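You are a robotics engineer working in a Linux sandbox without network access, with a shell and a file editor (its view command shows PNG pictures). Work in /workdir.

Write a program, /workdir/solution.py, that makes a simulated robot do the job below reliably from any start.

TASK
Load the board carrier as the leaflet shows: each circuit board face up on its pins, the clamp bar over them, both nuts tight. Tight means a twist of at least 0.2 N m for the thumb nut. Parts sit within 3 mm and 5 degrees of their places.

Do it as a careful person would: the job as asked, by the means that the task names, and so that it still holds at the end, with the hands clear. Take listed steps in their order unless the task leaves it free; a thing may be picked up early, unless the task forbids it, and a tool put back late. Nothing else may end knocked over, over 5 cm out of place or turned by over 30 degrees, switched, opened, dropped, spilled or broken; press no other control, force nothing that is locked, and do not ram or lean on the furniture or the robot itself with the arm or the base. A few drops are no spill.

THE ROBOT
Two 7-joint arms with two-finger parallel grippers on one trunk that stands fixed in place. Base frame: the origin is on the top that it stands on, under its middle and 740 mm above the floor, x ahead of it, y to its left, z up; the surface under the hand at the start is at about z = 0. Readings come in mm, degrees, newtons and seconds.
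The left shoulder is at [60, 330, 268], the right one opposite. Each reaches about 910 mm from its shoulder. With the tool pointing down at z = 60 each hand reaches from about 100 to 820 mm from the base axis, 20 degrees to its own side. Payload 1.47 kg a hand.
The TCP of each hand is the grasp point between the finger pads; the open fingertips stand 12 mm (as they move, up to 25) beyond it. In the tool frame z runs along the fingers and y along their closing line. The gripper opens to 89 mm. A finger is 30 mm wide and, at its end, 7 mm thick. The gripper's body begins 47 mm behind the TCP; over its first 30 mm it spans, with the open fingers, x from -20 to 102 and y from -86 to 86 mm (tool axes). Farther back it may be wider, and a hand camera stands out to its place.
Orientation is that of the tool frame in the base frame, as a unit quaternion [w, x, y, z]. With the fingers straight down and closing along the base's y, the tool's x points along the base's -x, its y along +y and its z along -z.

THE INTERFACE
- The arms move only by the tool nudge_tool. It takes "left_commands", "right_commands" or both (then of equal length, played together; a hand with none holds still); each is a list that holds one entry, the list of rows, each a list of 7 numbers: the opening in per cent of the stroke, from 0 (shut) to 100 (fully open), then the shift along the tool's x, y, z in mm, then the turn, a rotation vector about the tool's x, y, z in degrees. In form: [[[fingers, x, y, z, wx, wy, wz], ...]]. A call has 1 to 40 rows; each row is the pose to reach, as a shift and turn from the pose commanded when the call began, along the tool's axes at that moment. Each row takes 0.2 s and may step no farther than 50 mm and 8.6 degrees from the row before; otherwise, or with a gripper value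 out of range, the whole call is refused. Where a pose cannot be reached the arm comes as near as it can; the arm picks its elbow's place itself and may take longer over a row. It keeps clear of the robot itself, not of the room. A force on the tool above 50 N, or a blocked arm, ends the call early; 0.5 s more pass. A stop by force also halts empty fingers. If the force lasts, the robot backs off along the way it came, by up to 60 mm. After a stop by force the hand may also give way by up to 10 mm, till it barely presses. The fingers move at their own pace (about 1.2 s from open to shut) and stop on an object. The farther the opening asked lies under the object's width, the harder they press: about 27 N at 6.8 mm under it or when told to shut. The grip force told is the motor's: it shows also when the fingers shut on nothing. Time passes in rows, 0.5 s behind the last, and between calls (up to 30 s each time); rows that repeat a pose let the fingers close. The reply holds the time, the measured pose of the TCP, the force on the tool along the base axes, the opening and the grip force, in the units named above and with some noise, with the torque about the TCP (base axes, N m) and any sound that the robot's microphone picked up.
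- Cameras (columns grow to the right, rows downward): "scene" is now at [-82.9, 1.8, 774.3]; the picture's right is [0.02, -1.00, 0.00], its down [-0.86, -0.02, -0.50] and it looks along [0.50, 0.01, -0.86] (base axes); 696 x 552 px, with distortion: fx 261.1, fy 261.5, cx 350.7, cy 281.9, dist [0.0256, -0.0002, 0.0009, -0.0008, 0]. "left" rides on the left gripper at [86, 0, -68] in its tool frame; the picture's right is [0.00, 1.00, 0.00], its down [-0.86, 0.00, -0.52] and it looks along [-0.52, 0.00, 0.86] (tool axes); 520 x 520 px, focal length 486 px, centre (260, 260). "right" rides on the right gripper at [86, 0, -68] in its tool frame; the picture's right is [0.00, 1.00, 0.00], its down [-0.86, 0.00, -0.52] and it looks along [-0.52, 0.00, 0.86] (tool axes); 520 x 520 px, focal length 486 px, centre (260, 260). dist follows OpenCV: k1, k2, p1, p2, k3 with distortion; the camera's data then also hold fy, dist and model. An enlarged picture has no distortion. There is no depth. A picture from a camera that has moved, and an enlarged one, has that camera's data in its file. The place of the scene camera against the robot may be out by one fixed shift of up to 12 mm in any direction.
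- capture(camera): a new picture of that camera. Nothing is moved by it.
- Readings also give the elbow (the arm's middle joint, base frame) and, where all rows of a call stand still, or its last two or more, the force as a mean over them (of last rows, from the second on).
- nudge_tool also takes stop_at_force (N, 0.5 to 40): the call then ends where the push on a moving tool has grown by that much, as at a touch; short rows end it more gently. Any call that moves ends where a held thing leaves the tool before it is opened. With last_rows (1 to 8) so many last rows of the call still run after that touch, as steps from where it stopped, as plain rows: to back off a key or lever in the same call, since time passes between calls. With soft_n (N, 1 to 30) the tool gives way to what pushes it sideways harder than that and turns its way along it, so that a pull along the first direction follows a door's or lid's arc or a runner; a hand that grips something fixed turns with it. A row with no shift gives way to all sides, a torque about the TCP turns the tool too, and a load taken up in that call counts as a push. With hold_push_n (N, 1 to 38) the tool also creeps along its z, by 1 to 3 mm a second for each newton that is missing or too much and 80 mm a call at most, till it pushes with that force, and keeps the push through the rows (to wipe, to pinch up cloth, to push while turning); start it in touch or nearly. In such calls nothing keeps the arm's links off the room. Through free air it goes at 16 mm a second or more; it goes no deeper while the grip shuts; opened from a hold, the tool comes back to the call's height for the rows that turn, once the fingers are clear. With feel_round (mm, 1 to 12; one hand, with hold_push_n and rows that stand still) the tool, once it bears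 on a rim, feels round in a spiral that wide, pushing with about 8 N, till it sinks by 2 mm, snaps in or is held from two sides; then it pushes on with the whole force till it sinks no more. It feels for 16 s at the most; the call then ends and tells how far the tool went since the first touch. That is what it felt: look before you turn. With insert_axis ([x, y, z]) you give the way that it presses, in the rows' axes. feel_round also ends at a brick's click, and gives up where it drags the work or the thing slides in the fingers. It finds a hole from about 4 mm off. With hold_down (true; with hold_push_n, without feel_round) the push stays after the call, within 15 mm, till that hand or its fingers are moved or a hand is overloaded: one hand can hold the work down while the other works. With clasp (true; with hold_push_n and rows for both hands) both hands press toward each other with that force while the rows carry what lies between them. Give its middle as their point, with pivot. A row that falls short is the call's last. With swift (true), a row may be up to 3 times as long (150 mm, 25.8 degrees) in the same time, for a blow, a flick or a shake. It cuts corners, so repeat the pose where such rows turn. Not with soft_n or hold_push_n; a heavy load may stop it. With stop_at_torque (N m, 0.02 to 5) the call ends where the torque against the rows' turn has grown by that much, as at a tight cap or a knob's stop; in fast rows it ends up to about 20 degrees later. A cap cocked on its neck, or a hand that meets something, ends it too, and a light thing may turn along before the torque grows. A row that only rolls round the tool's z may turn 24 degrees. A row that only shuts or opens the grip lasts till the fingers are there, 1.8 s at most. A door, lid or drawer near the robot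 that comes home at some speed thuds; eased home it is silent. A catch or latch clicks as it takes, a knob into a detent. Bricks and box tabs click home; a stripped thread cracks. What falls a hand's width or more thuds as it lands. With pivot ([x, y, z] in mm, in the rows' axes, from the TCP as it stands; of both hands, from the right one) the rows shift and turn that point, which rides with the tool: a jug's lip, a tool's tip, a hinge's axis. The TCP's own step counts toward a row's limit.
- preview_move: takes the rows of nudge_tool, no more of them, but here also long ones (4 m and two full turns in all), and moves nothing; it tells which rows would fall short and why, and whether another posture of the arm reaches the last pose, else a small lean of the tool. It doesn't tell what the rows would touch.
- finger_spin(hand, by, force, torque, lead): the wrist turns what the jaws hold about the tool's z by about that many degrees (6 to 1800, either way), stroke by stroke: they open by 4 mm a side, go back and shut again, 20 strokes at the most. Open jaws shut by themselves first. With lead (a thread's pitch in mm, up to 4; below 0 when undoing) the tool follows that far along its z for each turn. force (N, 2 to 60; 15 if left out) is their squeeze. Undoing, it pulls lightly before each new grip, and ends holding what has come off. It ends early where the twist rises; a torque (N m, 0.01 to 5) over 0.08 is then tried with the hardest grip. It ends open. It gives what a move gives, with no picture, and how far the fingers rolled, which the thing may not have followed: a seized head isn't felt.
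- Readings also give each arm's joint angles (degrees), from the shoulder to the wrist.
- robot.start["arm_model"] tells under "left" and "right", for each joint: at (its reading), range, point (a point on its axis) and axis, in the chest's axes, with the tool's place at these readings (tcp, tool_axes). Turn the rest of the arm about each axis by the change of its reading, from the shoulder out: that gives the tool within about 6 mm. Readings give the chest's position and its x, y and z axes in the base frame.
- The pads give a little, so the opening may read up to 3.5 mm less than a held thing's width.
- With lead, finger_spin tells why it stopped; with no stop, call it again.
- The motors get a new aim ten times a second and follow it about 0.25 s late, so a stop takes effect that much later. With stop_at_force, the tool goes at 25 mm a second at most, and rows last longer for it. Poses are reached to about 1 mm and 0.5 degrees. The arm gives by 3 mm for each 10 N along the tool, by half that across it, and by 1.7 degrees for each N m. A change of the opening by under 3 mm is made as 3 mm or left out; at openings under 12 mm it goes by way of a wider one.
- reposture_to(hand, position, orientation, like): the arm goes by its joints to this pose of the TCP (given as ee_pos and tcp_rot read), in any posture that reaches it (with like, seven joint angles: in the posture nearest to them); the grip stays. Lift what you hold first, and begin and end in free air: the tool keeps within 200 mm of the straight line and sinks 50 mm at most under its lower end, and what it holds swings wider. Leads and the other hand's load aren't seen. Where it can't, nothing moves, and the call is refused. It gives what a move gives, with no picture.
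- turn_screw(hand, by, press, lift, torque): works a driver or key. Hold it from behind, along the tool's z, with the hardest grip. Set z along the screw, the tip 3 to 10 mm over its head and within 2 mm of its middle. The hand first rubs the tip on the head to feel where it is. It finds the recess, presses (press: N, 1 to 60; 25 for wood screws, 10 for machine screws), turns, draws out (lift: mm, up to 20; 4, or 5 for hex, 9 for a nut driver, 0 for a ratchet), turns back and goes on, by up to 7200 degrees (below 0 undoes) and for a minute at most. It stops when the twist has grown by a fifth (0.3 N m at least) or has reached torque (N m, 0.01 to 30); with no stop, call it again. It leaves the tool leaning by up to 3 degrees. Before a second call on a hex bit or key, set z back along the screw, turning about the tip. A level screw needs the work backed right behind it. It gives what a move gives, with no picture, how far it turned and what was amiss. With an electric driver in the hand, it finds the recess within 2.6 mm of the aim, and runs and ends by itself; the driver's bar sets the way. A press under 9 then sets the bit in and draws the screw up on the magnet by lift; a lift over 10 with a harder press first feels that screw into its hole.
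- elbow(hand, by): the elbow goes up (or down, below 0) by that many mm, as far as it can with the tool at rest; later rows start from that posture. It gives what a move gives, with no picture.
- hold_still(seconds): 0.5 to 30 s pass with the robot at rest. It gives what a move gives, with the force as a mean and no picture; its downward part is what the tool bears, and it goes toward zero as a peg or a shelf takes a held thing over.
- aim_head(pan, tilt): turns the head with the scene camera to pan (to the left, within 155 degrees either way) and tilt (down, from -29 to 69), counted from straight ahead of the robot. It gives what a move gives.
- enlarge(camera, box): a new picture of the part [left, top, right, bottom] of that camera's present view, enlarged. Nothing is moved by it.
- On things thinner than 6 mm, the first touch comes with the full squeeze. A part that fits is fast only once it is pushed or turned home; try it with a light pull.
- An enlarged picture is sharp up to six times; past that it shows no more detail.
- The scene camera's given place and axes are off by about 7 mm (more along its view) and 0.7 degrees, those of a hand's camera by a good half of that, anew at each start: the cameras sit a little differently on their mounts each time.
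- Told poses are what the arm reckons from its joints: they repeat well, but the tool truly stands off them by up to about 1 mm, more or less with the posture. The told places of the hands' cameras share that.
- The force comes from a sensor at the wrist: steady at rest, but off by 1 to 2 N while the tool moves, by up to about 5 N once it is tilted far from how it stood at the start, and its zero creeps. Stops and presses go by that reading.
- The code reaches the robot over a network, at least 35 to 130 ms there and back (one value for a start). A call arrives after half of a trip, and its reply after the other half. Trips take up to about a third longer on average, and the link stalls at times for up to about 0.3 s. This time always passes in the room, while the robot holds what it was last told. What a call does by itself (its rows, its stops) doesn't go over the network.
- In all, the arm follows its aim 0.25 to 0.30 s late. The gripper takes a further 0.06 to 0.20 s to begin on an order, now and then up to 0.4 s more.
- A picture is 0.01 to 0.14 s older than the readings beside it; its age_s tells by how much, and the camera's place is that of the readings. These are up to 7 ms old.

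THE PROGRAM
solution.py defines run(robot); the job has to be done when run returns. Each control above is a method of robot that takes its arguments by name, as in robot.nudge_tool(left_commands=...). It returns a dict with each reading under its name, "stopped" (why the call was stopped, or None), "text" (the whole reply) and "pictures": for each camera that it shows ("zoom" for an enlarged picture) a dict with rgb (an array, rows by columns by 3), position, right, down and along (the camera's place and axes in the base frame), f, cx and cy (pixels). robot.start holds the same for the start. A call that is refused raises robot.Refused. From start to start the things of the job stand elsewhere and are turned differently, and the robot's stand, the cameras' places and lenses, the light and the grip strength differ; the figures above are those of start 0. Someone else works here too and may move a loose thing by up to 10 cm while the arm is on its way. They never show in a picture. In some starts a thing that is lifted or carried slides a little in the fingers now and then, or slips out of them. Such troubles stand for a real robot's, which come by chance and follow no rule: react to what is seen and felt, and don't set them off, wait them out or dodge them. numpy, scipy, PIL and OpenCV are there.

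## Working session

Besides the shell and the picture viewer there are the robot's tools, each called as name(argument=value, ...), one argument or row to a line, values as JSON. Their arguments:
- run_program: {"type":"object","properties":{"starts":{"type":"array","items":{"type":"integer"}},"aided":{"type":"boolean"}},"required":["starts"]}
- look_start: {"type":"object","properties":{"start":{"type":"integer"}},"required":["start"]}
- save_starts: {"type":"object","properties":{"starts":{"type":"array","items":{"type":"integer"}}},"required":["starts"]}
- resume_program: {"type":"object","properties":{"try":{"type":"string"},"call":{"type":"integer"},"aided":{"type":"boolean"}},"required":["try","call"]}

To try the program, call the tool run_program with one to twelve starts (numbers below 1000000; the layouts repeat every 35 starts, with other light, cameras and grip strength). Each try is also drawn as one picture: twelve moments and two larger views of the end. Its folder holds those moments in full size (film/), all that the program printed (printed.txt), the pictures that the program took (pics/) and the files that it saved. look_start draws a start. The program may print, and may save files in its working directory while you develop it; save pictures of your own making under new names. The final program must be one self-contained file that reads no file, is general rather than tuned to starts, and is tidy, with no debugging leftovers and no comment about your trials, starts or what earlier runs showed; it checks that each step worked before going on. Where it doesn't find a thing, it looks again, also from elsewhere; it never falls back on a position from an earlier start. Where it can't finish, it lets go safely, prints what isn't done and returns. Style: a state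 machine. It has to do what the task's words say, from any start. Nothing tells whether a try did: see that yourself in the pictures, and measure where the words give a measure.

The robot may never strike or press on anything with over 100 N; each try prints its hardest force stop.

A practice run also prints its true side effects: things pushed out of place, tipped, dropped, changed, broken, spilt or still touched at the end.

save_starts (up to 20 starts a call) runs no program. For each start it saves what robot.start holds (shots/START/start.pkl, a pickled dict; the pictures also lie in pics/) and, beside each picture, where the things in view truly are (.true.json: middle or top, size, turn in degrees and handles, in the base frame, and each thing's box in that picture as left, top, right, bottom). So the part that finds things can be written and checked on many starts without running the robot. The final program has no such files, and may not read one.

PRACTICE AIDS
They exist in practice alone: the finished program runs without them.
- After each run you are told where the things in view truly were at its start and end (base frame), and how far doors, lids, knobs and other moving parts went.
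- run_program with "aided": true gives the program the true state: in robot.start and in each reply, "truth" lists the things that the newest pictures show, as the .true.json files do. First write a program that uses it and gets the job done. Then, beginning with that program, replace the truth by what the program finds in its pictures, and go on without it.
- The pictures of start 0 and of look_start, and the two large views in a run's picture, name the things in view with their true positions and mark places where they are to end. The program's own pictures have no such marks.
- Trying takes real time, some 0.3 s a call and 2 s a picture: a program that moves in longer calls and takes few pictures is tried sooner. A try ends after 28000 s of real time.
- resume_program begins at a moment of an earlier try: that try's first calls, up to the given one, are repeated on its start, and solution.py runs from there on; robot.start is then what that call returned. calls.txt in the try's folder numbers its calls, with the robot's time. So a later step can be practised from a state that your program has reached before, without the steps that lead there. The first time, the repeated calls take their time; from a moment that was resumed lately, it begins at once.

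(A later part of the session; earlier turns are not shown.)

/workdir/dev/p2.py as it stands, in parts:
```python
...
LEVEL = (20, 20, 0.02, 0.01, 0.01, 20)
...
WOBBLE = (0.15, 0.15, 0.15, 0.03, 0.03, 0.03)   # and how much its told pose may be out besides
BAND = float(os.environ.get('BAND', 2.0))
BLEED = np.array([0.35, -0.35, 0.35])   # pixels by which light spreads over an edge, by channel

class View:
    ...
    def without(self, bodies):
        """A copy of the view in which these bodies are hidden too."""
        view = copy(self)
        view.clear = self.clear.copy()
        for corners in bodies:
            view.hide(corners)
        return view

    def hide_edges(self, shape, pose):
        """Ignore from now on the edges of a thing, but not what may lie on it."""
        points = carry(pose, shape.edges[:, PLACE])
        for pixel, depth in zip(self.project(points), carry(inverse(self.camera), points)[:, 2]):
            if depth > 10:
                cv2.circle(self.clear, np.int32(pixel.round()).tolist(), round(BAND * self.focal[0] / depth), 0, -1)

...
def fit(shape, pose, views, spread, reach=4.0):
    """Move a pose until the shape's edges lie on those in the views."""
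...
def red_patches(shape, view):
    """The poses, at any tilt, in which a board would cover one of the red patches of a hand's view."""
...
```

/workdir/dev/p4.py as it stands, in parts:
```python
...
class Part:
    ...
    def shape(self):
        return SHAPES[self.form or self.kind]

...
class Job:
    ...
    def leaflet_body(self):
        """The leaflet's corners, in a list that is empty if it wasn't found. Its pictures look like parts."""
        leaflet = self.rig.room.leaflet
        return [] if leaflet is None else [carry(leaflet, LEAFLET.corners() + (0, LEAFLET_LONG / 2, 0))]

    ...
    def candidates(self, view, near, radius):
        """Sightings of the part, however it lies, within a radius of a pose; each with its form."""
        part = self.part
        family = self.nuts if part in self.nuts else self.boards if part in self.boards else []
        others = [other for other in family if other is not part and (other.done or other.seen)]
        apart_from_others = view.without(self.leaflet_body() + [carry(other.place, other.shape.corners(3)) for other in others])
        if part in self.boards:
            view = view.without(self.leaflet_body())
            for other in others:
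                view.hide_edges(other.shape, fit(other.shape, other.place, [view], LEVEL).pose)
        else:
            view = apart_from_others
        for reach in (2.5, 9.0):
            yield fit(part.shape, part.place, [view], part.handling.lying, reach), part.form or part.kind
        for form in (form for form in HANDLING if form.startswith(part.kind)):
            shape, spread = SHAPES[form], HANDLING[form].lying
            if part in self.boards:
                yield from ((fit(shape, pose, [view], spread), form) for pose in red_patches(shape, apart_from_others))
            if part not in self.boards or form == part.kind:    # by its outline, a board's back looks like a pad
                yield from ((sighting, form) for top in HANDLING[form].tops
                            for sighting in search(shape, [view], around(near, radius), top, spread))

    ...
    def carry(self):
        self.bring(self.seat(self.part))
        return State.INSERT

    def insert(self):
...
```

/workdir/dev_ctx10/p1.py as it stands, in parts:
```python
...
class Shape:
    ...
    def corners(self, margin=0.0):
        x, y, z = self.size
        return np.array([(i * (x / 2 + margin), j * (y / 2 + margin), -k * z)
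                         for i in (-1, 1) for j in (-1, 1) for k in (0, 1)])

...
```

```bash
cd /workdir && sed -n 450,890p dev/p4.py
```

```text
    # ------------------------------------------------------------ taking

    def choose(self):
        waiting = [part for part in self.parts if not part.done] + [nut for nut in self.nuts if not nut.tight]
        if not waiting:
            return State.FINISH
        self.part = waiting[0]
        if self.part is self.bar and not self.reviewed:
            return State.REVIEW
        if self.part.done:
            self.part.note(self.seat(self.part), self.part.kind)
        return State.APPROACH if self.part.seen else State.HUNT

    def on_stud(self, pose):
        return (self.part.form == 'nut' and apart(pose, self.seat(self.part)) < 9
                and tilt_of(pose) < 10 and BAR_TOP + 12 < pose[2, 3] < STUD_TOP + 25)

    def stroke_cost(self, arm, width, posture):
        """What it costs that a nut can't be turned far from this posture."""
        return -arm.free_roll(1, width + PLAY, posture) / 100

    def plan_delivery(self, arm, in_hand, width, goal, near):
        """The best plan for bringing the part, held thus, over a goal, and the pose it would get there."""
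        choices, load = [], self.part.load(in_hand)
        for pose in self.part.alike(goal):
            plan = arm.plan(visit(pose @ inverse(in_hand), -30), width + PLAY, load, near)
            if plan:
                plan.cost += abs(plan.posture[6] - near[6]) / 200
                plan.cost += self.stroke_cost(arm, width, plan.posture) if self.on_stud(goal) else 0
                choices.append((plan, pose))
        return min(choices, key=lambda choice: choice[0].cost, default=(None, None))

    def staging_place(self):
        return raised(self.seat(self.bar), NUT_TALL)

    def grips(self):
        """For each yaw and lean of the hand the best grip on the part, and its cost; the cheapest first."""
        part, handling, ground, best = self.part, self.part.handling, self.ground(), []
        tried = [way for way, place in self.tried if apart(place, part.place) < 8]
        for yaw, lean in product(handling.yaws, [0] if self.on_stud(part.place) else handling.leans):
            grips = [part.grip((yaw, lean, shift), ground) for shift in handling.shifts]
            best.append(min([(grip.cost + 5 * tried.count(grip.way), grip) for grip in grips], key=itemgetter(0)))
        if not self.on_stud(part.place):
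            best += [(grip.cost, grip) for grip in starmap(part.press, product(range(0, 360, 45), (0, 25)))]
        return sorted((pair for pair in best if pair[0] < np.inf), key=itemgetter(0))

    def onward_cost(self, arm, grip, posture):
        """What it costs to go on with the part from this grip and posture."""
        part = self.part
        if part.handling.flip or not grip.width:
            return 0.0
        if self.on_stud(part.place):
            return self.stroke_cost(arm, grip.width, posture)
        goal = self.staging_place() if part.kind == 'nut' and grip.way[1] else self.seat(part)
        plan, _ = self.plan_delivery(arm, inverse(grip.pose), grip.width, goal, posture)
        return plan.cost if plan else np.inf

    def plan_pick(self):
        """Which arm takes the part, with what grip and by what plan. Dearer grips count only if need be."""
        part, choices, enough = self.part, [], np.inf
        for cost, grip in self.grips():
            if cost > enough:
                break
            grasp = part.place @ grip.pose
            for arm in self.arms:
                plan = arm.plan(visit(grasp, part.handling.aside), grip.opening)
                onward = self.onward_cost(arm, grip, plan.posture) if plan else np.inf
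                if onward < np.inf:
                    effort = apart(grasp, arm.base) / 300 + 0.3 * (arm is not self.arm)
                    choices.append((cost + plan.cost + onward + effort, arm, grip, plan))
                    enough = min(enough, cost + max(plan.cost - 4, 1))
        if not choices:
            raise self.doubt('seems out of reach')
        dbg('print', 'pick', [(round(float(c[0]), 1), c[1].side, c[2].way, round(float(c[2].cost), 1)) for c in sorted(choices, key=itemgetter(0))[:4]])
        return min(choices, key=itemgetter(0))[1:]

    def approach(self):
        """Go over the part and take a close look."""
        part, expected, form = self.part, self.part.place, self.part.form
        if len(self.tried) > MOST_TRIES:
            return State.FINISH
        self.arm, self.grip, plan = self.plan_pick()
        self.tried.append((self.grip.way, expected))
        self.arm.set_opening(self.grip.opening)
        self.arm.travel(plan)
        view = self.arm.look()
        if not self.sight(view, expected, 25):
            raise self.doubt("isn't where it was")
        if not part.shape.period:
            part.place = pose_at(*part.place[:3, 3], yaw_of(expected))
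        part.place = min(part.alike(part.place), key=lambda pose: abs(wrap(yaw_of(pose) - yaw_of(expected))))
        if part.form != form or max(part.off(part.place, expected)) > 12:
            return State.APPROACH
        if part.kind != 'nut' and part.off(part.place, self.seat(part))[0] < 5 and self.is_seated(view):
            return State.VERIFY
        if not self.grip.width:
            return State.DRAG
        planned, self.grip = self.grip, part.grip(self.grip.way, self.ground())
        return State.GRASP if self.grip.cost < planned.cost + 2 else State.APPROACH

    def way_out(self):
        """The shift, over ground that doesn't rise, after which the part lies most freely."""
        part, ground, choices = self.part, self.ground(), []
        under, ring = (carry(part.place, part.shape.underside(margin)) for margin in (0, 18))
        for heading, length in product(range(0, 360, 15), (20, 40)):
            shift = length * turn([0, 0, heading])[:, 0]
            sunk = [np.maximum(ground.depths(under + t * shift), 0).mean() for t in np.linspace(0, 1, 9)]
            crowding = np.maximum(ground.depths(ring + shift), 0).mean()
            room = self.rig.room.clearance(np.r_[part.place[:2, 3] + shift[:2], SAFE_HEIGHT, 0][None])
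            choices.append((3 * max(sunk) + crowding + length / 200 - min(room, 120) / 60, shift))
        dbg('print', 'ways out', [(round(float(c), 2), s.round()) for c, s in sorted(choices, key=itemgetter(0))[:4]])
        return sorted(choices, key=itemgetter(0))[len(self.tried) // 3][1]

    def drag(self):
        """Press on a part that can't be gripped where it lies, and draw it into the open."""
        arm, part, shift = self.arm, self.part, pose_at(*self.way_out())
        touch = part.place @ part.press(*self.grip.way[:2]).pose
        arm.set_opening(0)
        arm.glide(raised(touch, 8))
        if not arm.move(raised(touch, -14), 2, stop_at_force=4):
            raise self.doubt("isn't felt")
        arm.move(shift @ raised(arm.aim, -1.5), 4, stop_at_force=15)
        arm.rise(SAFE_HEIGHT)
        part.place, part.seen, self.unsearched = shift @ part.place, False, []
        return State.HUNT

    def grasp(self):
        arm, part, grip, handling = self.arm, self.part, self.grip, self.part.handling
        grasp = part.place @ grip.pose
        arm.glide(grasp @ pose_at(z=-24))
        if arm.move(grasp @ pose_at(z=2.5 * grip.grounded), 3, stop_at_force=4):
            arm.move(raised(arm.aim, -2))   # so that the tips stay down as they close
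        view = arm.look()
        sighting = fit(part.shape, part.place, [view], handling.lying, 4.0)
        dbg('fit', 'between', part.shape, sighting, view)
        if sighting.score < handling.fair or part.off(sighting.pose, part.place)[0] > 4:
            raise Setback(f'the {part.name} has been moved')
        self.in_hand = inverse(arm.pose) @ part.place
        self.in_hand[1, 3] = 0
        corners = carry(inverse(self.in_hand), [(x, 0, tip_reach(grip.width)) for x in (-15, 15)])
        dbg('print', 'bite', -corners[:, 2].min())
        if -corners[:, 2].min() < handling.least - 2:
            raise Setback(f"the fingers can't get down beside the {part.name}")
        self.squeeze()
        self.unsearched = []
        if self.on_stud(part.place):
            return State.WIND
        arm.load = part.load(self.in_hand)
        if arm.move(raised(arm.aim, 14), 5, stop_at_force=30 if grip.grounded else 7):
            arm.load = arm.load[:0]
            raise Setback(f"the {part.name} doesn't come free")
        arm.glide(arm.aim @ pose_at(z=12 - LOOK_HEIGHT), 12)
        if handling.flip:
            return State.TURN_OVER
        return State.STAGE if part.kind == 'nut' and tilt_of(self.in_hand) > 3 else State.CARRY

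    def is_gripped(self):
        return abs(self.arm.opening - self.grip.width) < 4

    def squeeze(self):
        self.free_twist = self.arm.reading('ft_torque')[2]
        self.arm.set_opening(self.grip.width - PLAY)
        if not self.is_gripped():
            raise Setback(f"the {self.part.name} isn't between the fingers")

    def let_go(self):
        self.arm.set_opening(self.grip.opening)
        self.arm.load = self.arm.load[:0]
        self.arm.glide(self.arm.aim @ pose_at(z=-LOOK_HEIGHT))

    # ------------------------------------------------------------ fitting

    def bring(self, goal):
        """Carry the part over a goal. Gives the pose that it is to get there."""
        plan, pose = self.plan_delivery(self.arm, self.in_hand, self.grip.width, goal, self.arm.posture)
        if plan is None:
            raise Setback(f"the {self.part.name} can't be brought to its place")
        self.arm.travel(plan)
        return pose

    def lower(self, goal, entry):
        """Lower the held part to a goal till it touches. Gives how far over the goal it stays."""
        target = goal @ inverse(self.in_hand)
        self.arm.glide(raised(target, entry + 4))
        self.arm.move(raised(target, -2.5), 1.5, stop_at_force=5)
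        if not self.is_gripped():
            raise Setback(f'the {self.part.name} has slipped out')
        height = (self.arm.pose @ self.in_hand)[2, 3] - goal[2, 3]
        dbg('print', 'height', height)
        return height

    def measure_hold(self, view):
        """See how the part now sits in the fingers."""
        part, held = self.part, None
        unusual = self.grip.grounded or self.grip.endwise
        for slide, reach in product([0] if part.kind == 'bar' else [0, 5, -5, 10, -10], (1.8, 4.0, 9.0)):
            start = self.arm.pose @ pose_at(x=slide) @ self.in_hand
            sighting = fit(part.shape, start, [view], ANYHOW if unusual else part.handling.gripped, reach)
            if held is None or sighting.score > held.score + 0.04:
                held = sighting
        dbg('fit', 'held', part.shape, held, view)
        dbg('print', 'slid', as_step(inverse(self.arm.pose @ self.in_hand) @ held.pose))
        if held.score < HELD or not self.is_gripped():
            raise Setback(f"the {part.name} isn't seen in the hand")
        self.in_hand = inverse(self.arm.pose) @ held.pose
        view.hide(carry(held.pose, part.shape.corners(2)))

    def measure_carrier(self, view):
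        sighting = fit(self.carrier_shape(), self.carrier, [view], RESTING, 6.0)
        dbg('fit', 'carrier', self.carrier_shape(), sighting, view)
        if sighting.score < 0.55:
            raise Setback("the carrier isn't where it was")
        self.carrier = level(sighting.pose, sighting.pose[2, 3])

    def carry(self):
        self.bring(self.seat(self.part))
        return State.INSERT

    def insert(self):
        arm, part = self.arm, self.part
        view = arm.look()
        self.measure_hold(view)
        self.measure_carrier(view)
        if part.kind == 'nut' and (tilt_of(self.in_hand) > 4 or abs(self.in_hand[0, 3]) > 2):
            return State.STAGE
        heading = yaw_of(arm.pose @ self.in_hand)
        seat = min(part.alike(self.seat(part)), key=lambda pose: abs(wrap(yaw_of(pose) - heading)))
        height = self.lower(seat, part.handling.entry)
        if part.kind == 'nut':
            if not 1.5 < height < part.handling.entry + 2.5:
                raise Setback(f"the {part.name} doesn't find its stud")
            arm.move(raised(arm.aim, -0.8))
            part.place, arm.load = raised(seat, height), arm.load[:0]
            return State.WIND
        # Held by its ends, a board stops with a finger on its pad, and slides down its pins by itself.
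        enough = part.handling.entry + 2 if self.grip.endwise else SEATED
        if height > enough:
            self.measure_hold(arm.look())
            height = (arm.pose @ self.in_hand)[2, 3] - seat[2, 3]
        for x, y, yaw in FEELS:
            if height > enough:
                height = self.lower(seat @ pose_at(x, y, 0, yaw), height - 2)
        if height > (BAR_THREADED if part is self.bar else enough):
            raise Setback(f"the {part.name} doesn't go down")
        self.let_go()
        part.place = seat
        return State.VERIFY

    def set_down(self, goal):
        pose = self.bring(goal)
        self.lower(pose, 8)
        self.let_go()
        self.part.place = pose

    def stage(self):
        """Set a nut that is held askew down on the bar, to take it again upright."""
        self.set_down(self.staging_place())
        return State.APPROACH

    def clear_spots(self):
        """The poses on the bench in which there is room for the part, the nearest first."""
        ground, (_, _, right, left) = self.ground(), self.bench()
        patch = self.part.shape.underside(28)[::3] * (1, 1, 0) + (0, 0, 2)
        spots = [pose_at(x, y, 0, yaw) for x, y, yaw in product(
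            range(200, 640, 40), np.arange(right + 120, left - 80, 40), range(0, 360, 45))]
        for spot in sorted(spots, key=lambda spot: apart(spot, self.arm.aim)):
            points = carry(spot, patch)
            if ground.depths(points).max() < 0 < self.rig.room.clearance(np.c_[points, np.full(len(points), 30)]):
                yield spot

    def plan_tipping(self):
        """Where the hand tips the held part over, just above a clear spot, and the plan for getting there."""
        arm, part, choices = self.arm, self.part, []
        spots = list(islice(self.clear_spots(), 160)) + (part.alike(level(part.home, 0)) if part is self.bar else [])
        roll, lean = part.handling.flip
        for spot, side in product(spots, {roll, -roll}):
            leaning = FINGERS_DOWN @ turned([side, lean, 0])
            held = leaning @ self.in_hand
            height = max(-carry(held, part.shape.corners())[:, 2].min(), 20)
            for gap in (-2, 8, 18, 30):
                pose = spot @ pose_at(*-held[:2, 3], height + gap) @ leaning
                plan = arm.plan([raised(pose, LOOK_HEIGHT), pose], STROKE, arm.load)
                if plan:
                    way = min(arm.way_cost([arm.posture, plan.posture]), 30)
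                    choices.append((plan.cost + way + gap + apart(pose, arm.aim) / 150, plan, pose))
                    break
        if not choices:
            raise Setback(f'there is no room to turn the {part.name} over')
        dbg('print', 'tipping', [(round(float(c[0]), 1), round(c[1].cost, 1), c[2][:3, 3].round(), c[1].posture.round()) for c in sorted(choices, key=itemgetter(0))[:3]])
        return sorted(choices, key=itemgetter(0))[self.setbacks % len(choices)][1:]

    def turn_over(self):
        """Tip a part that lies the wrong way over, by leaning the hand far, and let it go."""
        arm, part = self.arm, self.part
        plan, pose = self.plan_tipping()
        arm.travel(plan)
        arm.glide(raised(pose, 16))
        arm.move(pose, 2, stop_at_force=4)
        part.place, part.seen = level(arm.pose @ self.in_hand, HANDLING[part.kind].tops[0]), False
        arm.set_opening(self.grip.opening + PLAY)
        arm.load = arm.load[:0]
        arm.glide(raised(arm.aim @ pose_at(z=-20), 3))
        arm.rise(SAFE_HEIGHT)
        return State.HUNT

    def is_seated(self, view):
        part = self.part
        sighting = fit(part.shape, part.place, [view], part.handling.lying, 6.0)
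        if sighting.score > part.handling.fair:
            view = view.without([carry(sighting.pose, part.shape.corners(2))])
        self.measure_carrier(view)
        distance, angle = part.off(sighting.pose, self.seat(part))
        dbg('fit', 'placed', part.shape, sighting, view)
        dbg('print', 'placed', distance, angle, sighting.pose[2, 3] - self.seat(part)[2, 3])
        return (sighting.score > part.handling.fair and angle < 3.5
                and distance < {'nut': 3.5, 'bar': 6.0}.get(part.kind, 2.5))

    def verify(self):
        if not self.is_seated(self.arm.look()):
            self.part.tight = False
            raise Setback(f"the {self.part.name} isn't in its seat")
        self.part.done, self.setbacks = True, 0
        self.misses, self.unsearched, self.tried = [], [], []
        return State.CHOOSE

    # ------------------------------------------------------------ the nuts

    def regrip(self):
        """Open, roll back as far as there is room, and take the nut again."""
        arm, opening = self.arm, self.grip.opening
        arm.set_opening(opening)
        back = arm.free_roll(-1, opening, arm.posture)
        if back < 10 or arm.roll(-back)[1]:
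            raise Setback(f'there is no room to turn the {self.part.name}')
        self.squeeze()

    def screw(self, limit, target):
        """Turn the nut on, by `limit` degrees at most, till its twist reaches the target.

        Strokes are long while it runs free and short once it bears. Fingers that ride up over its lobes
        under a firm twist have given all that they can. Gives the angle, and whether the nut got there.
        """
        arm, gone, bearing_till = self.arm, 0.0, 25.0 * self.part.done
        twists, narrowest = [], arm.opening
        while gone < limit - 1:
            room = min(arm.free_roll(1, self.grip.opening, arm.posture), limit - gone)
            if room < min(15, limit - gone):
                self.regrip()
                narrowest = arm.opening
                continue
            if gone < bearing_till:
                angle, stopped = arm.roll(min(room, 6), PITCH)
            else:
                angle, stopped = arm.roll(room, PITCH, stop_at_torque=SNUG)
            if not self.is_gripped():
                raise Setback(f'the {self.part.name} has left the fingers')
            gone += max(angle, 1)
            twists.append(arm.reading('ft_torque')[2] - self.free_twist)
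            narrowest = min(narrowest, arm.opening)
            if twists[-1] >= target or (arm.opening > narrowest + 1 and np.sum(np.array(twists[-5:]) > FIRM) > 1):
                return gone, True
            if stopped or twists[-1] > SNUG / 2:
                bearing_till = gone + 25
        return gone, False

    def wind(self):
        """Start the first nut, run the second one down, then tighten the two in turn."""
        nut, other = self.part, self.nuts[self.part is self.nuts[0]]
        turns_left = (nut.place[2, 3] - self.seat(nut)[2, 3]) / PITCH
        if not other.done:
            # A nut that is run down alone levers the bar off the other stud.
            self.screw(360 * min(4.5, turns_left - 1.5), SNUG)
        else:
            gone, home = self.screw(360 * (turns_left + 3), TIGHT if nut.done else SNUG)
            dbg('print', 'wound', gone, home)
            if not home:
                raise Setback(f"the {nut.name} doesn't get tight")
            nut.tight, other.tight = nut.done, other.tight and gone < 75
        nut.place = self.arm.pose @ self.in_hand
        self.let_go()
        return State.VERIFY

    # ------------------------------------------------------------ when something goes wrong

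    def is_carrying(self):
        return self.arm is not None and len(self.arm.load) > 0 and self.is_gripped()

    def withdraw(self):
        """Take the hand up, open unless it still carries the part."""
        arm = self.arm
        if not self.is_carrying():
            if len(arm.load):
                self.part.place = level(arm.pose @ self.in_hand, self.part.handling.tops[0])
                self.part.seen = False
                arm.load = arm.load[:0]
            if self.grip and arm.opening < self.grip.opening - 2:
                arm.set_opening(self.grip.opening)
        arm.rise(SAFE_HEIGHT)

    def recover(self):
        if self.arm:
            self.withdraw()
        if self.is_carrying() and self.setbacks % 2:
            return State.TURN_OVER if self.part.handling.flip else State.CARRY
        if self.is_carrying():
            return State.PUT_BACK
        return State.APPROACH if self.part and self.part.seen and self.setbacks % 3 else State.SURVEY

    def put_back(self):
        """Set the part down where it was taken or where it first lay, else on a clear spot."""
        arm, part = self.arm, self.part
        goals = [place for place in (part.place, part.home) if tilt_of(place) < 3]
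        goals += [level(spot, part.shape.size[2]) for spot in islice(self.clear_spots(), 160)]
        self.set_down(next((goal for goal in goals if self.plan_delivery(
            arm, self.in_hand, self.grip.width, goal, arm.posture)[0]), part.home))
        self.reviewed = False
        return State.SURVEY

    def finish(self):
        """Set down what is still held, take the hands away and tell what isn't done."""
        steps = [self.withdraw] if self.arm else []
        steps += [self.put_back] if self.is_carrying() else []
        for step in steps + [arm.park for arm in self.arms]:
            try:
                step()
            except Setback as setback:
                print(f'finish: {setback}')
        undone = [f"the {part.name} isn't in place" for part in self.parts if not part.done]
        undone += [f"the {nut.name} isn't tight" for nut in self.nuts if nut.done and not nut.tight]
        print('Not done: ' + '; '.join(undone) if undone else 'The carrier is loaded.')


def run(robot):
    Job(robot).run()
```

```bash
cd /workdir && cat dev/ed.py dev/t_over.py dev/t_sight.py dev/t_base.py dev/off.py dev/build.py; tail -5 s1.txt; python dev/t_wind.py runs/043_* | tail -40
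```

```text
p1,p2,p3,p4=('/workdir/dev/p%d.py'%i for i in (1,2,3,4))
def sub(f,a,b,n=1):
    s=open(f).read(); assert s.count(a)>=1,(f,a); assert n==0 or s.count(a)==n,(s.count(a),a); open(f,'w').write(s.replace(a,b))
"""replay all looks for a part whose true pose is known: python dev/t_over.py"""
import sys,re; sys.path.insert(0,'/workdir/dev')
from off import *
run='043_start288'; T=np.array([340.4,102.6,22.1]); state=None; n=0
for l in open(f'/workdir/runs/{run}/log.txt'):
    m=re.match(r'STATE (\w+) (.*) t=\d+ call (\d+)',l)
    if m: state=(m[1],m[2],int(m[3]))
    m=re.match(r'\s+cands (\S+)',l)
    if m and 'pad 4' in state[1] and state[2]>125:
        job=restore(run,state[2]); view=loadview(f'/workdir/runs/{run}/{m[1]}.pkl'); part=job.part
        shows=view.shows(T+np.array([(0,0,0),(20,20,0),(-20,20,0),(20,-20,0),(-20,-20,0)])).all()
        n+=1
        if not shows and n%int(sys.argv[1]): continue
        cam=view.camera; spot=cam[:3,3]-cam[:3,2]*cam[2,3]/cam[2,2]
        t0=time.time(); hunt=state[0]=='HUNT'
        ok=job.sight(view,pose_at(*spot) if hunt else part.place,150 if hunt else 25)
        print(m[1],state[0][:4],'shows' if shows else 'hidden',(part.form.replace(' ','_'),(part.place[:3,3]-T).round(1),round(yaw_of(part.place)),round(tilt_of(part.place)),round(judge(part.shape,part.place,[view]).score,2)) if ok else 'NONE','%.0fs'%(time.time()-t0),flush=True)
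"""replay the looks that followed practice drops: python dev/t_sight.py FILTER RUN..."""
import sys,re; sys.path.insert(0,'/workdir/dev')
from off import *
def cases(run):
    truth={}; state=None
    for l in open(f'/workdir/runs/{run}/log.txt'):
        if l.startswith('DROPPED'): truth={}; 
        m=re.match(r'\s+TRUTH\s+(.*?) \[(.*?)\] (\S+) (\S+)',l)
        if m: truth.setdefault('t',[]).append((m[1],np.array(eval(m[2])),float(m[3]),float(m[4])))
        if re.match(r'\s+grip ',l) and state and state[0]=='GRASP': truth={}
        m=re.match(r'STATE (\w+) (.*) t=\d+ call (\d+)',l)
        if m: state=(m[1],m[2],int(m[3]))
        m=re.match(r'\s+cands (\S+)',l)
        if m and truth and state[0] in('HUNT','APPROACH'): yield run,state,m[1],truth['t']
if __name__=='__main__':
  for run in sys.argv[2:]:
    last=None
    for run,state,v,T in cases(run):
        if not re.search(sys.argv[1],state[1]): continue
        job=restore(run,state[2]); view=loadview(f'/workdir/runs/{run}/{v}.pkl'); part=job.part
        others=[p for p in job.parts if p is not part and p.kind==part.kind]
        t=max(T,key=lambda t:min([np.linalg.norm(t[1][:2]-o.place[:2,3]) for o in others]+[999]))
        if not view.shows(t[1]): continue
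        if state[0]=='APPROACH' and np.linalg.norm(t[1][:2]-part.place[:2,3])>30: continue
        key=(state[1],tuple(t[1])); n=n+1 if key==last else 0; last=key
        if n>int(os.environ.get("N",2)): continue
        t0=time.time()
        ok=job.sight(view,part.place if state[0]=='APPROACH' else pose_at(*(t[1]+(30,30,0))),25 if state[0]=='APPROACH' else 150)
        mid=carry(part.place,(0,0,-part.shape.size[2]/2))
        print(run[4:],v,state[0][:4],part.kind,'true',t[1],int(t[2]),int(t[3]),'->',(part.form.replace(' ','_'),(mid-t[1]).round(),round(yaw_of(part.place)),round(tilt_of(part.place)),round(judge(part.shape,part.place,[view]).score,2)) if ok else 'NONE','%.0fs'%(time.time()-t0),flush=True)
import sys; sys.path.insert(0,'/workdir/dev')
from off import *
job=restore('043_start312',237); p=job.part; base=job.rig.arms['left'].base[:3,3]
print(job.rig.room.cabinet)
for r,az in ((85,50),(85,0),(85,-50),(100,50),(100,0),(100,-50),(115,50),(115,0),(115,-50)):
    p.place=pose_at(*(base[:2]+r*turn([0,0,az])[:2,0]),18); job.tried=[]
    try: a,g,pl=job.plan_pick(); res=(a.side,g.way,g.width,round(pl.cost,1))
    except Setback as e: res=str(e)
    out=[]
    for arm in job.arms:
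        for lean in (-28,0,25,45,60,70):
            best=None
            for yaw in range(0,360,30):
                g=p.press(yaw,lean); pl=arm.plan(visit(p.place@g.pose,0),g.opening)
                if pl and (best is None or pl.cost<best[0]): best=(round(pl.cost,1),yaw)
            if best: out.append((arm.side[0],lean,*best))
    print(r,az,res,out)
import sys; sys.path.insert(0,'/workdir/dev')
import load
from load import *
import __main__
for _k in ('Part','Room','Sighting','Plan'): setattr(__main__,_k,getattr(load,_k))
class Fake:
    class Refused(Exception): pass
def restore(run,call,start=0,q=None):
    d=pk(f'/workdir/runs/{run}/job{call:03d}.pkl')
    f=Fake(); f.start=dict(pk(f'/workdir/shots/{start}/start.pkl'))
    job=Job(f); job.rig.room.__dict__.update(d.pop('room'))
    for s,m in d.pop('model').items(): job.rig.arms[s].chain.__dict__.update(m)
    for s,m in d.pop('arms').items(): job.rig.arms[s].__dict__.update(m)
    for p,x in zip(job.parts,d.pop('parts')): p.__dict__.update(x)
    i=d.pop('part'); job.part=None if i is None else job.parts[i]
    a=d.pop('arm'); job.arm=a and job.rig.arms[a]
    r=d.pop('readings',None)
    d.pop('state'); job.__dict__.update(d); job.grip=job.grip and Grip(**({'endwise':False}|job.grip))
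    if r: job.rig.readings=r
    else:
        for s,arm in job.rig.arms.items():
            qq=(q or {}).get(s,PARKED); pose=arm.chain.forward(np.array([qq],float))[0][0]
            f.start[s+'_joint angles']=list(qq); f.start[s+'_ee_pos']=list(pose[:3,3]); f.start[s+'_tcp_rot']=list(np.roll(Rotation.from_matrix(pose[:3,:3]).as_quat(),1)); f.start[s+'_opening']=arm.fingers*.89
    return job
import sys,glob
final='final' in sys.argv
s=''.join(open(f).read() for f in sorted(glob.glob('/workdir/dev/p[0-9].py')))
if final: s=''.join(l for l in s.splitlines(True) if not l.strip().startswith('dbg('))
else: s+=open('/workdir/dev/dbg.py').read()
for f in sys.argv[1:]:
    if f.endswith('.py'): s+='\n'+open(f).read()
open('/workdir/solution.py','w').write(s)
compile(s,'solution.py','exec'); print(len(s.splitlines()),'lines')
start3 v031_left APPR small true [343. 171.   3.] -83 8 -> ('small', array([ 0., -0.,  1.]), -83, 9, np.float64(0.89)) 1s
start3 v046_right HUNT narrow true [216. -67.  26.] 73 15 -> ('narrow', array([ 0., -1.,  1.]), 73, 16, np.float64(1.0)) 1s
start3 v047_right APPR narrow true [216. -67.  26.] 73 15 -> ('narrow', array([-1., -0.,  1.]), 73, 13, np.float64(0.99)) 0s
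start3 v057_left HUNT narrow true [321.  40.  17.] 86 160 -> ('narrow_overturned', array([ 1.,  0., -1.]), -95, 20, np.float64(1.0)) 1s
start3 v058_left APPR narrow true [321.  40.  17.] 86 160 -> ('narrow_overturned', array([-0., -0.,  0.]), -95, 20, np.float64(1.0)) 0s
   sec | (60) | (60) | (65) | (60) | (65) | (60) | (65) | (60) | (65) | (60) | (65) | (65) | (60) | (65) | (60) | (65) | (65) | (65) | (60) | (65) | (60) | 5^ 10^
   fir -1' -2' -4' -1' -3' (245) (15) | (155) 5' 9' 12' 10 14 11 17 23 26 35 28' 29' 24^
   sec 12^ -1^ -9' 43 40' 26^
runs/043_start286 grip nan
   sec (245) | (300) | (295) | (295) | (295) | (295) | (295) | (123) 2' -1' 9 3 12 22
   fir 1 2 2 (235) | (186) 5^ 6^ 4^ 7^ 6^ -4^ 7^ 8^ 8^ 5^ 12^ 11^ 12^ 11^ 6^ 3' -6' 11 | 20^ 8^ 3^ 5' -1' 16 12 16 16 14 15 11 23 27 19 23 19 25 28 11'
   sec 5' -8' 13 34' 23' 18^ 4^ 5^ -6' -11 34 30'
runs/043_start287 grip nan
   sec (130) | (145) | (145) | (145) | (145) | (145) | (145) | (145) | (145) | (145) | (145) | (145) | (145) | (145) | (109) 27'
   fir 4^ 2^ 2^ 1^ 2^ (255) (15) | (25) 6 -2 7 10 8 12 13 10 20 15 11 14 14 14 15 12 14 29 29 38 33 39 36 37 36'
   sec 35' 36^
runs/043_start288 grip nan
   sec (275) (20) | (285) (20) | (285) (20) | (285) (20) | (285) (15) | (285) (15) | (285) (14) | 10 12 15
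   fir 5^ 5^ 3^ 4^ 4^ (245) (25) | (85) 3^ 1^ 6^ 3^ 4^ (57) 13 1 7 4 -6 10 18 18 18 21 -3 22 20 5 -9 3 32 31 25 33 29 | 13^ 1^ -4' 19 31 47
   sec 23 50'
runs/043_start291 grip nan
   sec (275) | (295) (15) | (290) (15) | (290) (15) | (290) (15) | (290) (15) | (290) (15) | (17) 12
   fir 0^ 0^ 0^ 0^ 1^ (245) (30) | (168) -3 12 9 4 4 12 -3 6 0 0 11 -3 4 13 11 13 23 16 18 19 24 | 0^ 8^ -4' 18 20 33 41 24' 27^
   sec 5 29' 30^
runs/043_start295 grip nan
   sec (270) (15) | (290) (15) | (280) (20) | (285) (20) | (280) (20) | (280) (20) | (280) (20) | -6 8
   fir 1^ 2^ -3^ -1^ 2^ (250) | (140) 5 6 9 7 13 14 17 19 20 27 35 34 42 45
   sec 37' 25^
runs/043_start296 grip nan
   sec (280) (25) | (280) (20) | (280) (20) | (280) (20) | (280) (20) | (285) (20) | (280) (19) | -3^ -7' 11
   fir -3^ 0^ -1^ 0^ -1^ (255) (25) | (90) 4' 5' 6' 5' 11' 8' 9' 13 10 16 17 21 21' 24' 31' 27' 22^
   sec 6^ -12' 23 24' 26^
runs/043_start301 grip nan
   sec (275) | (300) | (300) | (300) | (300) | (300) | (300) | (43) 9 11
   fir 2' 3' 2' 3' 3' (250) (25) | (126) 7^ 7^ 6^ 5^ 8^ 9^ 9^ 11^ 11^ 11^ 19^ 14^ 11^ 18^ 5^ 18^ 18^ 19^ 12^ 8^ 15^ -2' -1 19 18 15 40 31 | 19^ 3^ -7' 38 25 44 53
   sec 16^ 9^ -9' -5 52
runs/043_start306 grip nan
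   sec (50) | (50) | (55) | (55) | (55) | (55) | (55) | (55) | (55) | (55) | (55) | (55) | (45) | (55) | (55) | (55) | (55) | (55) | (45) | (55) | (55) | (54) | 13^
   fir 5^ 4^ 4^ 4^ 6^ (240) (15) | (144) 4 6 5 4 5 (55) 8 7 10 9 13 13 11 16 15 17 18 | 16^ 19^ 18^ 17^ 19^ 20^ 20^ 11^ 10' -1 21 17 25 36 30 36 44' 37^
   sec 32^ 30^
runs/043_start309 grip nan
   sec (275) (15) | (290) (15) | (290) (15) | (290) (15) | (290) (15) | (290) (15) | (290) (12) | 13^
   fir 2 2 4 4 3 (115) | (165) | (165) | 4^ 6^ 9^ 5^ 8^ 8^ 10^ 11^ 10^ 14^ 22^ 16^ 2^ 7^ -5' 6 14 23 29 28 31 34 38 24'
   sec 23^ 15^ 12^ 0' -7 30' 25^
runs/043_start312 grip nan
numpy/_core/fromnumeric.py:3860: RuntimeWarning: Mean of empty slice.
  return _methods._mean(a, axis=axis, dtype=dtype,
numpy/_core/_methods.py:144: RuntimeWarning: invalid value encountered in scalar divide
  ret = ret.dtype.type(ret / rcount)
```

```bash
cd /workdir && cp -r dev dev_ctx11 2>/dev/null; python - <<'E'
import sys; sys.path.insert(0,'/workdir/dev'); from ed import *
sub(p2,"BAND = float(os.environ.get('BAND', 2.0))\n","BAND = 2.0                                      # how far to each side of an edge it is hidden\n")
sub(p4,"""        apart_from_others = view.without(self.leaflet_body() + [carry(other.place, other.shape.corners(3)) for other in others])
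        if part in self.boards:
            view = view.without(self.leaflet_body())
            for other in others:
                view.hide_edges(other.shape, fit(other.shape, other.place, [view], LEVEL).pose)
        else:
            view = apart_from_others
""","""        view = view.without(self.leaflet_body())
        alone = view.without([carry(other.place, other.shape.corners(3)) for other in others])
        if part in self.boards:     # it may lie on top of the others
            for other in others:
                view.hide_edges(other.shape, fit(other.shape, other.place, [view], LEVEL).pose)
        else:
            view = alone
""")
sub(p4,"red_patches(shape, apart_from_others)","red_patches(shape, alone)")
E
grep -n "BAND" dev/*.py | head; (python dev/t_over.py 1 > o1.txt 2>&1 &) ; N=1 timeout 560 python dev/t_sight.py board $(ls runs | grep ^029) > s2.txt 2>&1; diff <(sed 's/ [0-9]*s$//' s1.txt) <(sed 's/ [0-9]*s$//' s2.txt); wc -l s1.txt s2.txt; cat o1.txt
```

```text
dev/p2.py:12:BAND = 2.0                                      # how far to each side of an edge it is hidden
dev/p2.py:64:                cv2.circle(self.clear, np.int32(pixel.round()).tolist(), round(BAND * self.focal[0] / depth), 0, -1)
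9c9
< start19 v020_left APPR small true [ 274. -168.    8.] -28 173 -> ('small_overturned', array([-1., -1.,  1.]), -28, 7, np.float64(0.72))
---
> start19 v020_left APPR small true [ 274. -168.    8.] -28 173 -> ('small_overturned', array([-0., -1.,  1.]), -28, 6, np.float64(0.76))
  31 s1.txt
  31 s2.txt
  62 total
v038_left HUNT shows NONE 1s
v039_left HUNT shows NONE 1s
v040_left HUNT shows ('square', array([0.8, 0.2, 0.4]), -95, 27, np.float64(0.88)) 1s
v041_left APPR shows ('square', array([-0.1, -0.2,  0.3]), -94, 26, np.float64(0.82)) 1s
v046_right HUNT shows ('square', array([ 1.8, -3.2, -3.8]), -92, 25, np.float64(0.77)) 1s
v047_right HUNT hidden NONE 1s
v048_left HUNT hidden NONE 1s
v049_left HUNT hidden NONE 1s
v050_left HUNT hidden NONE 1s
v051_right HUNT hidden NONE 1s
v052_left HUNT hidden NONE 1s
v053_right HUNT hidden NONE 1s
v054_left HUNT hidden NONE 1s
v055_right HUNT hidden NONE 1s
v056_right HUNT hidden NONE 1s
```

```bash
cd /workdir && cat runs/043_start312/printed.txt | tail -30; grep -n "call 2[3-9]" runs/043_start312/log.txt | head -20; sed -n '236,256p' runs/043_start312/calls.txt | cut -c1-400; cat dev/dbg.py
```

```text
grasp: the right hand fell short: stopped in row 5 (right hand): the held thing left the tool; the commanded pose is now the measured one
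grasp: the clamp bar doesn't come free
grasp: the first nut has been moved
recover: the right hand fell short: None
recover: the right hand fell short: None
recover: the right hand fell short: None
recover: the right hand fell short: None
recover: the right hand fell short: None
recover: the right hand fell short: None
recover: the right hand fell short: None
recover: the right hand fell short: None
recover: the right hand fell short: None
recover: the right hand fell short: None
recover: the right hand fell short: None
recover: the right hand fell short: None
finish: the right hand fell short: None
Not done: the first nut isn't in place; the second nut isn't in place
376:STATE INSERT clamp bar t=346 call 231
385:STATE VERIFY clamp bar t=355 call 236
389:STATE CHOOSE clamp bar t=355 call 237
390:STATE APPROACH first nut t=355 call 237
397:STATE GRASP first nut t=361 call 241
402:STATE RECOVER first nut t=366 call 244
405:STATE RECOVER first nut t=367 call 245
408:STATE RECOVER first nut t=368 call 246
411:STATE RECOVER first nut t=369 call 247
414:STATE RECOVER first nut t=370 call 248
417:STATE RECOVER first nut t=371 call 249
420:STATE RECOVER first nut t=371 call 250
423:STATE RECOVER first nut t=372 call 251
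426:STATE RECOVER first nut t=373 call 252
429:STATE RECOVER first nut t=374 call 253
432:STATE RECOVER first nut t=375 call 254
435:STATE RECOVER first nut t=376 call 255
438:STATE FINISH first nut t=376 call 256
236 354.9 s nudge_tool
237 355.0 s capture
238 356.7 s nudge_tool
239 359.8 s reposture_to
240 360.9 s hold_still
241 360.9 s capture
242 364.3 s nudge_tool
243 366.4 s nudge_tool
244 366.4 s capture
245 367.3 s nudge_tool
246 368.1 s nudge_tool
247 368.9 s nudge_tool
248 369.8 s nudge_tool
249 370.6 s nudge_tool
250 371.4 s nudge_tool
251 372.3 s nudge_tool
252 373.1 s nudge_tool
253 373.9 s nudge_tool
254 374.7 s nudge_tool
255 375.6 s nudge_tool
256 376.4 s nudge_tool


# dev only
import pickle as _pickle
_n, _cands = [0], []
np.set_printoptions(precision=2, suppress=True, linewidth=200)
_log = open('log.txt', 'w')
def _p(*a):
    print(*a, file=_log, flush=True)
_print = print
def print(*a, **k):
    if not k:
        _print(*a, file=_log, flush=True)
    _print(*a, **k)
def dbg(what, *a):
    if what == 'print':
        _p('  ', *a)
    elif what == 'state':
        _p('STATE', a[0].name, a[1].part.name if a[1].part else '', 't=%.0f' % a[1].rig.readings['clock'], 'call', getattr(a[1].rig, '_calls', 0))
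        if not hasattr(a[1].rig, '_calls'):
            rig = a[1].rig; rig._calls = 0; old = rig.call
            def call(control, **k):
                r = old(control, **k); rig._calls += 1
                if (r.get('stopped') and 'changed by as much' not in r['stopped']) or 'sound' in r.get('text', '').lower() or 'heard' in r.get('text', '').lower():
                    _p('   TEXT', control, [l for l in r['text'].split('\n') if not l.startswith(('left_', 'right_', 'chest', 'head', 'clock', 'left joints', 'right joints'))])
                return r
            rig.call = call
        try:
            j = a[1]
            _pickle.dump({k: v for k, v in j.__dict__.items() if k not in ('rig', 'scene', 'arm', 'arms', 'boards', 'bar', 'nuts')} | dict(grip=j.grip and dict(j.grip.__dict__),
                readings={k: v for k, v in j.rig.readings.items() if k not in ('pictures', 'truth')}, state=a[0].name, arm=j.arm and j.arm.side, room=j.rig.room.__dict__,
                arms={s: {k: v for k, v in m.__dict__.items() if k not in ("rig", "chain")} for s, m in j.rig.arms.items()},
                model={s: m.chain.__dict__ for s, m in j.rig.arms.items()},
                parts=[dict(p.__dict__) for p in j.parts], part=j.part and [p is j.part for p in j.parts].index(True)),
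                open('job%03d.pkl' % j.rig._calls, 'wb'))
        except Exception as e:
            _p('no dump', e)
    elif what == 'go':
        arm, q, pose, r = a
        _p('   go', arm.side, pose[:3, 3].round(), 'q', q.round(), 'dq', np.abs(arm.posture - q).max().round(1), 'err', as_step(inverse(pose) @ arm.pose), r['stopped'] or '')
    elif what == 'move':
        arm, t, r = a
        _p('   move', t[:3, 3].round(1), 'err', np.r_[arm.pose[:3, 3] - t[:3, 3], as_step(inverse(t) @ arm.pose)[3:]], 'F', arm.reading('ft_force'), 'T', arm.reading('ft_torque'), 'o', arm.opening, (r['stopped'] or '')[:70], '' if r['stopped'] or np.linalg.norm(arm.pose[:3, 3] - t[:3, 3]) < 4 else [l for l in r['text'].split('\n') if not l.startswith(('left_', 'right_', 'chest', 'head', 'clock', 'left joints', 'right joints'))])
    elif what == 'roll':
        arm, ang, r = a
        _p('   roll %.0f' % ang, arm.pose[:3, 3], 'tilt %.2f' % tilt_of(arm.pose), 'o', arm.opening, arm.reading('grip_force'), 'F', arm.reading('ft_force'), 'T', arm.reading('ft_torque'), 'q', arm.posture.round(), (r['stopped'] or '')[:120])
    elif what == 'grip':
        arm, o, r = a
        _p('   grip', o, '->', arm.opening, arm.reading('grip_force'), 'F', arm.reading('ft_force'), r['stopped'] or '')
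    elif what == 'view':
        _n[0] += 1
        v = a[1]; v.name = 'v%03d_%s' % (_n[0], a[0])
        _pickle.dump(dict(picture=v.picture, camera=v.camera, clear=np.packbits(v.clear)), open(v.name + '.pkl', 'wb'))
    elif what == 'candidate':
        _cands.append(a)
    elif what == 'sightings':
        _p('   cands', a[0].name, [(f.replace(' ', '_'), *np.round(s.pose[:3, 3]).astype(int).tolist(), round(tilt_of(s.pose)), round(float(s.score), 2), round(float(m), 2)) for f, s, m in sorted((x for x in _cands if x[1].seen > 0.45), key=lambda x: HANDLING[x[0]].handicap - x[2])[:4]]); _cands.clear()
    elif what == 'fit':
        name, shape, s, v = a
        if s is None: return
        _p('   fit', name, v.name, s.pose[:3, 3], 'yaw %.2f tilt %.2f score %.2f seen %.2f' % (yaw_of(s.pose), tilt_of(s.pose), s.score, s.seen))
        im = np.asarray(v.picture['rgb']).copy(); im[v.clear == 0] = im[v.clear == 0] // 2 + np.array([0, 30, 60], np.uint8)
        im = cv2.resize(im, None, fx=1.5, fy=1.5)
        pts, _, off, found = v.match(shape, s.pose, 0.7)
        for p, o, f in zip(v.project(pts), off, found):
            cv2.circle(im, tuple(int(x) for x in ((p + 0.5) * 1.5 - 0.5) * 8), 10, (0, 255, 0) if f and abs(o) < 1.5 else (0, 120, 255), -1, cv2.LINE_AA, 3)
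        cv2.imwrite('%s_%s.jpg' % (v.name, name), im[..., ::-1])
_view_init = View.__init__
def _init(self, picture, *a, **k):
    _view_init(self, picture, *a, **k); self.picture = picture; self.name = 'v'
View.__init__ = _init
```

```bash
cd /workdir && sed -n 388,412p runs/043_start312/log.txt | cut -c1-700; cat o1.txt; cat dev/resumes.py dev/x11.py dev/x12.py
```

```text
   placed 0.811412693715004 0.16324978723585343 -0.7869954373558059
STATE CHOOSE clamp bar t=355 call 237
STATE APPROACH first nut t=355 call 237
   pick [(11.0, 'right', (180, -15, 0), 3.9)]
   grip 35.0 -> 34.4 0.1 F [1.1 0.3 0. ] 
   go right [182. 351.  89.] q [68. 61. 15. 48.  1. 75. 76.] dq 0.5 err [-0.29 -0.41 -0.02 -0.09 -0.06  0.24] 
   move [182.  351.2  88.8] err [-0.18  0.41  0.49  0.01 -0.06  0.11] F [0.3 0.2 0.5] T [-0.04  0.03  0.  ] o 34.4  
   cands v061_right [('nut', 157, 350, 17, 0, 0.78, 0.78), ('nut', 157, 350, 17, 0, 0.78, 0.78), ('nut', 157, 350, 18, 0, 0.78, 0.78), ('nut_leaning', 157, 350, 26, 0, 0.78, 0.78)]
   fit nut v061_right [157.28 350.39  18.  ] yaw 0.01 tilt 0.00 score 0.78 seen 1.00
STATE GRASP first nut t=361 call 241
   move [170.  350.4  54.2] err [ 0.44 -0.19  0.22  0.01 -0.06  0.11] F [0.4 0.  0.5] T [ 0.    0.04 -0.02] o 34.4  
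   move [163.7 350.4  31. ] err [ 2.35  0.41  7.9   0.01 -0.06  0.11] F [ 0.1 -0.1  0.7] T [ 0.01 -0.01 -0.02] o 34.4  ["right hand out of reach, approached as far as the arm can: row 7 (row 7: the arm would meet the robot's body; short by 5.0 mm and 0.0 degrees)"]
   fit between v062_right [157.28 350.39  18.  ] yaw 0.00 tilt 0.00 score 0.00 seen 0.00
grasp: the first nut has been moved
STATE RECOVER first nut t=366 call 244
   move [166.1 350.8 110. ] err [ -0.2   0.3 -57.5   0.    0.   -0. ] F [0.1 0.5 0.5] T [-0.09 -0.01  0.01] o 34.4  ["right hand out of reach, approached as far as the arm can: row 1 (row 1: the arm would meet the robot's body; short by 4.0 mm and 0.0 degrees)"]
recover: the right hand fell short: None
STATE RECOVER first nut t=367 call 245
   move [165.9 351.1 110. ] err [  0.    0.1 -57.2   0.    0.   -0. ] F [0.2 0.  0.5] T [ 0.    0.   -0.01] o 34.4  ["right hand out of reach, approached as far as the arm can: row 1 (row 1: the arm would meet the robot's body; short by 19.0 mm and 0.0 degrees)"]
recover: the right hand fell short: None
STATE RECOVER first nut t=368 call 246
   move [165.9 351.2 110. ] err [  0.    0.  -57.3   0.    0.   -0. ] F [0.1 0.  0.5] T [-0.01 -0.01 -0.01] o 34.4  ["right hand out of reach, approached as far as the arm can: row 1 (row 1: the arm would meet the robot's body; short by 19.0 mm and 0.0 degrees)"]
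recover: the right hand fell short: None
STATE RECOVER first nut t=369 call 247
   move [165.9 351.2 110. ] err [  0.    0.  -57.2   0.    0.   -0. ] F [0.1 0.  0.6] T [-0.01  0.   -0.01] o 34.4  ["right hand out of reach, approached as far as the arm can: row 1 (row 1: the arm would meet the robot's body; short by 19.0 mm and 0.0 degrees)"]
v038_left HUNT shows NONE 1s
v039_left HUNT shows NONE 1s
v040_left HUNT shows ('square', array([0.8, 0.2, 0.4]), -95, 27, np.float64(0.88)) 1s
v041_left APPR shows ('square', array([-0.1, -0.2,  0.3]), -94, 26, np.float64(0.82)) 1s
v046_right HUNT shows ('square', array([ 1.8, -3.2, -3.8]), -92, 25, np.float64(0.77)) 1s
v047_right HUNT hidden NONE 1s
v048_left HUNT hidden NONE 1s
v049_left HUNT hidden NONE 1s
v050_left HUNT hidden NONE 1s
v051_right HUNT hidden NONE 1s
v052_left HUNT hidden NONE 1s
v053_right HUNT hidden NONE 1s
v054_left HUNT hidden NONE 1s
v055_right HUNT hidden NONE 1s
v056_right HUNT hidden NONE 1s
v057_left HUNT hidden NONE 1s
v058_right HUNT hidden NONE 1s
v059_left HUNT hidden NONE 1s
v060_left HUNT hidden NONE 1s
v061_right HUNT hidden NONE 1s
v062_right HUNT hidden NONE 1s
v063_right HUNT hidden NONE 1s
v068_left HUNT shows ('square', array([ 1.4,  0.3, -1.2]), -96, 28, np.float64(0.88)) 1s
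v069_left HUNT shows NONE 1s
v070_left HUNT shows ('square', array([-3.8,  2.1, -6. ]), -94, 26, np.float64(0.81)) 1s
v071_left HUNT shows ('square', array([ 1.1, -0.2, -1.5]), -94, 26, np.float64(0.8)) 1s
"""python dev/resumes.py RUN:CALL[:STATE] ... -> dev/_resume.py that picks the dump by the clock"""
import sys,base64,zlib
blobs=[]
for a in sys.argv[1:]:
    run,call,*st=a.split(':')
    blobs.append((base64.b64encode(zlib.compress(open(f'/workdir/runs/{run}/job{int(call):03d}.pkl','rb').read())).decode(),st[0] if st else None))
open('/workdir/dev/_resume.py','w').write(f'''
def restore(robot):
    import base64,zlib
    start=dict(robot.start)
    if 'left_ee_pos' not in start: start=dict(robot.hold_still(seconds=0.5))
    ds=[(_pickle.loads(zlib.decompress(base64.b64decode(b))),s) for b,s in {blobs!r}]
    d,forced=min(ds,key=lambda x:abs(x[0]['readings']['clock']-start['clock'])+sum(np.abs(np.subtract(x[0]['readings'][k],start[k])).sum() for k in ('left_ee_pos','right_ee_pos')))
    _p('RESUMED',d['readings']['clock'],start['clock'])
    def chain_init(self,model,chest): self.__dict__.update(model)
    Chain.__init__=chain_init
    start['arm_model']=d.pop('model'); start.setdefault('chest position',[0,0,268])
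    start.setdefault('pictures',{{}})
    class Wrap:
        Refused=robot.Refused
        def __getattr__(s,k): return getattr(robot,k)
    w=Wrap(); w.start=start
    job=Job(w)
    job.rig.room.__dict__.update(d.pop('room'))
    for s,m in d.pop('arms').items(): job.rig.arms[s].__dict__.update(m)
    for p,q in zip(job.parts,d.pop('parts')): p.__dict__.update(q)
    i=d.pop('part'); job.part=None if i is None else job.parts[i]
    a=d.pop('arm'); job.arm=a and job.rig.arms[a]
    d.pop('readings',None); state=d.pop('state'); job.__dict__.update(d)
    job.grip=job.grip and Grip(**job.grip)
    return job,State[forced or state]
def run(robot):
    job,state=restore(robot); job.run(state)
''')
# practice: stop once the present part is in place
_verify=Job.verify
def _v(self):
    _verify(self); return State.FINISH
Job.verify=_v
# practice: map how near an arm's base a hand may come (previews only near the base)
def run(robot):
    import re
    job=Job(robot); rig=job.rig; rig.room.cabinet=585.0
    for arm in job.arms: arm.park()
    base=rig.arms['left'].base[:3,3]; first=True
    for side,opening,ways in (('right',35,((180,0),(180,-15),(180,-28),(90,0))),('right',0,((180,-15),(330,60))),('right',60,((180,0),(-90,0))),
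                              ('left',0,((180,-28),(0,45),(0,60),(330,60),(0,70))),('left',35,((180,-28),(0,60)))):
      arm=rig.arms[side]; arm.set_opening(opening)
      for yaw,lean in ways:
        R=pose_at(yaw=yaw)@FINGERS_DOWN@turned([0,lean,0])
        def at(r,z,az=0):
            return pose_at(*(base[:2]+r*turn([0,0,az])[:2,0]),z)@R@pose_at(z=-tip_reach(opening))
        plans=[(arm.plan([at(r,50,-10)],opening),r) for r in (125,140,155,170)]
        plans=[(p.cost,r,p) for p,r in plans if p]
        if not plans: _p('no plan',side,yaw,lean); continue
        _,r0,plan=min(plans,key=itemgetter(0))
        try: arm.travel(plan)
        except Setback as e: _p('setback',yaw,lean,e); continue
        for z,az in ((8,0),(20,0),(45,0),(20,45),(20,-45)):
            rs=np.linspace(r0,60,38)
            rows=[[arm.fingers,*map(float,as_step(inverse(arm.aim)@at(r,z,az)))] for r in rs]
            t=robot.preview_move(**{side+'_commands':[[rows[0]]+rows]})['text']
            if first: _p(t); first=False
            m=re.search(r'rows? (\d+)',t); k=int(m[1]) if m else None
            r=None if k is None else rs[max(k-3,0)]
            room=None
            if r:
                q=arm.chain.postures(at(r,z,az))
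                if len(q):
                    q=q[np.abs(q-arm.posture).sum(1).argmin()]; room=arm.clearance(q,opening,arm.load,PARKED)[0]
            _p('LIMIT',side,'o',opening,'yaw',yaw,'lean',lean,'z',z,'az',az,'row',k,'last ok r',r and round(r),'my room',room,'|',t[:170].replace('\n',' '))
```

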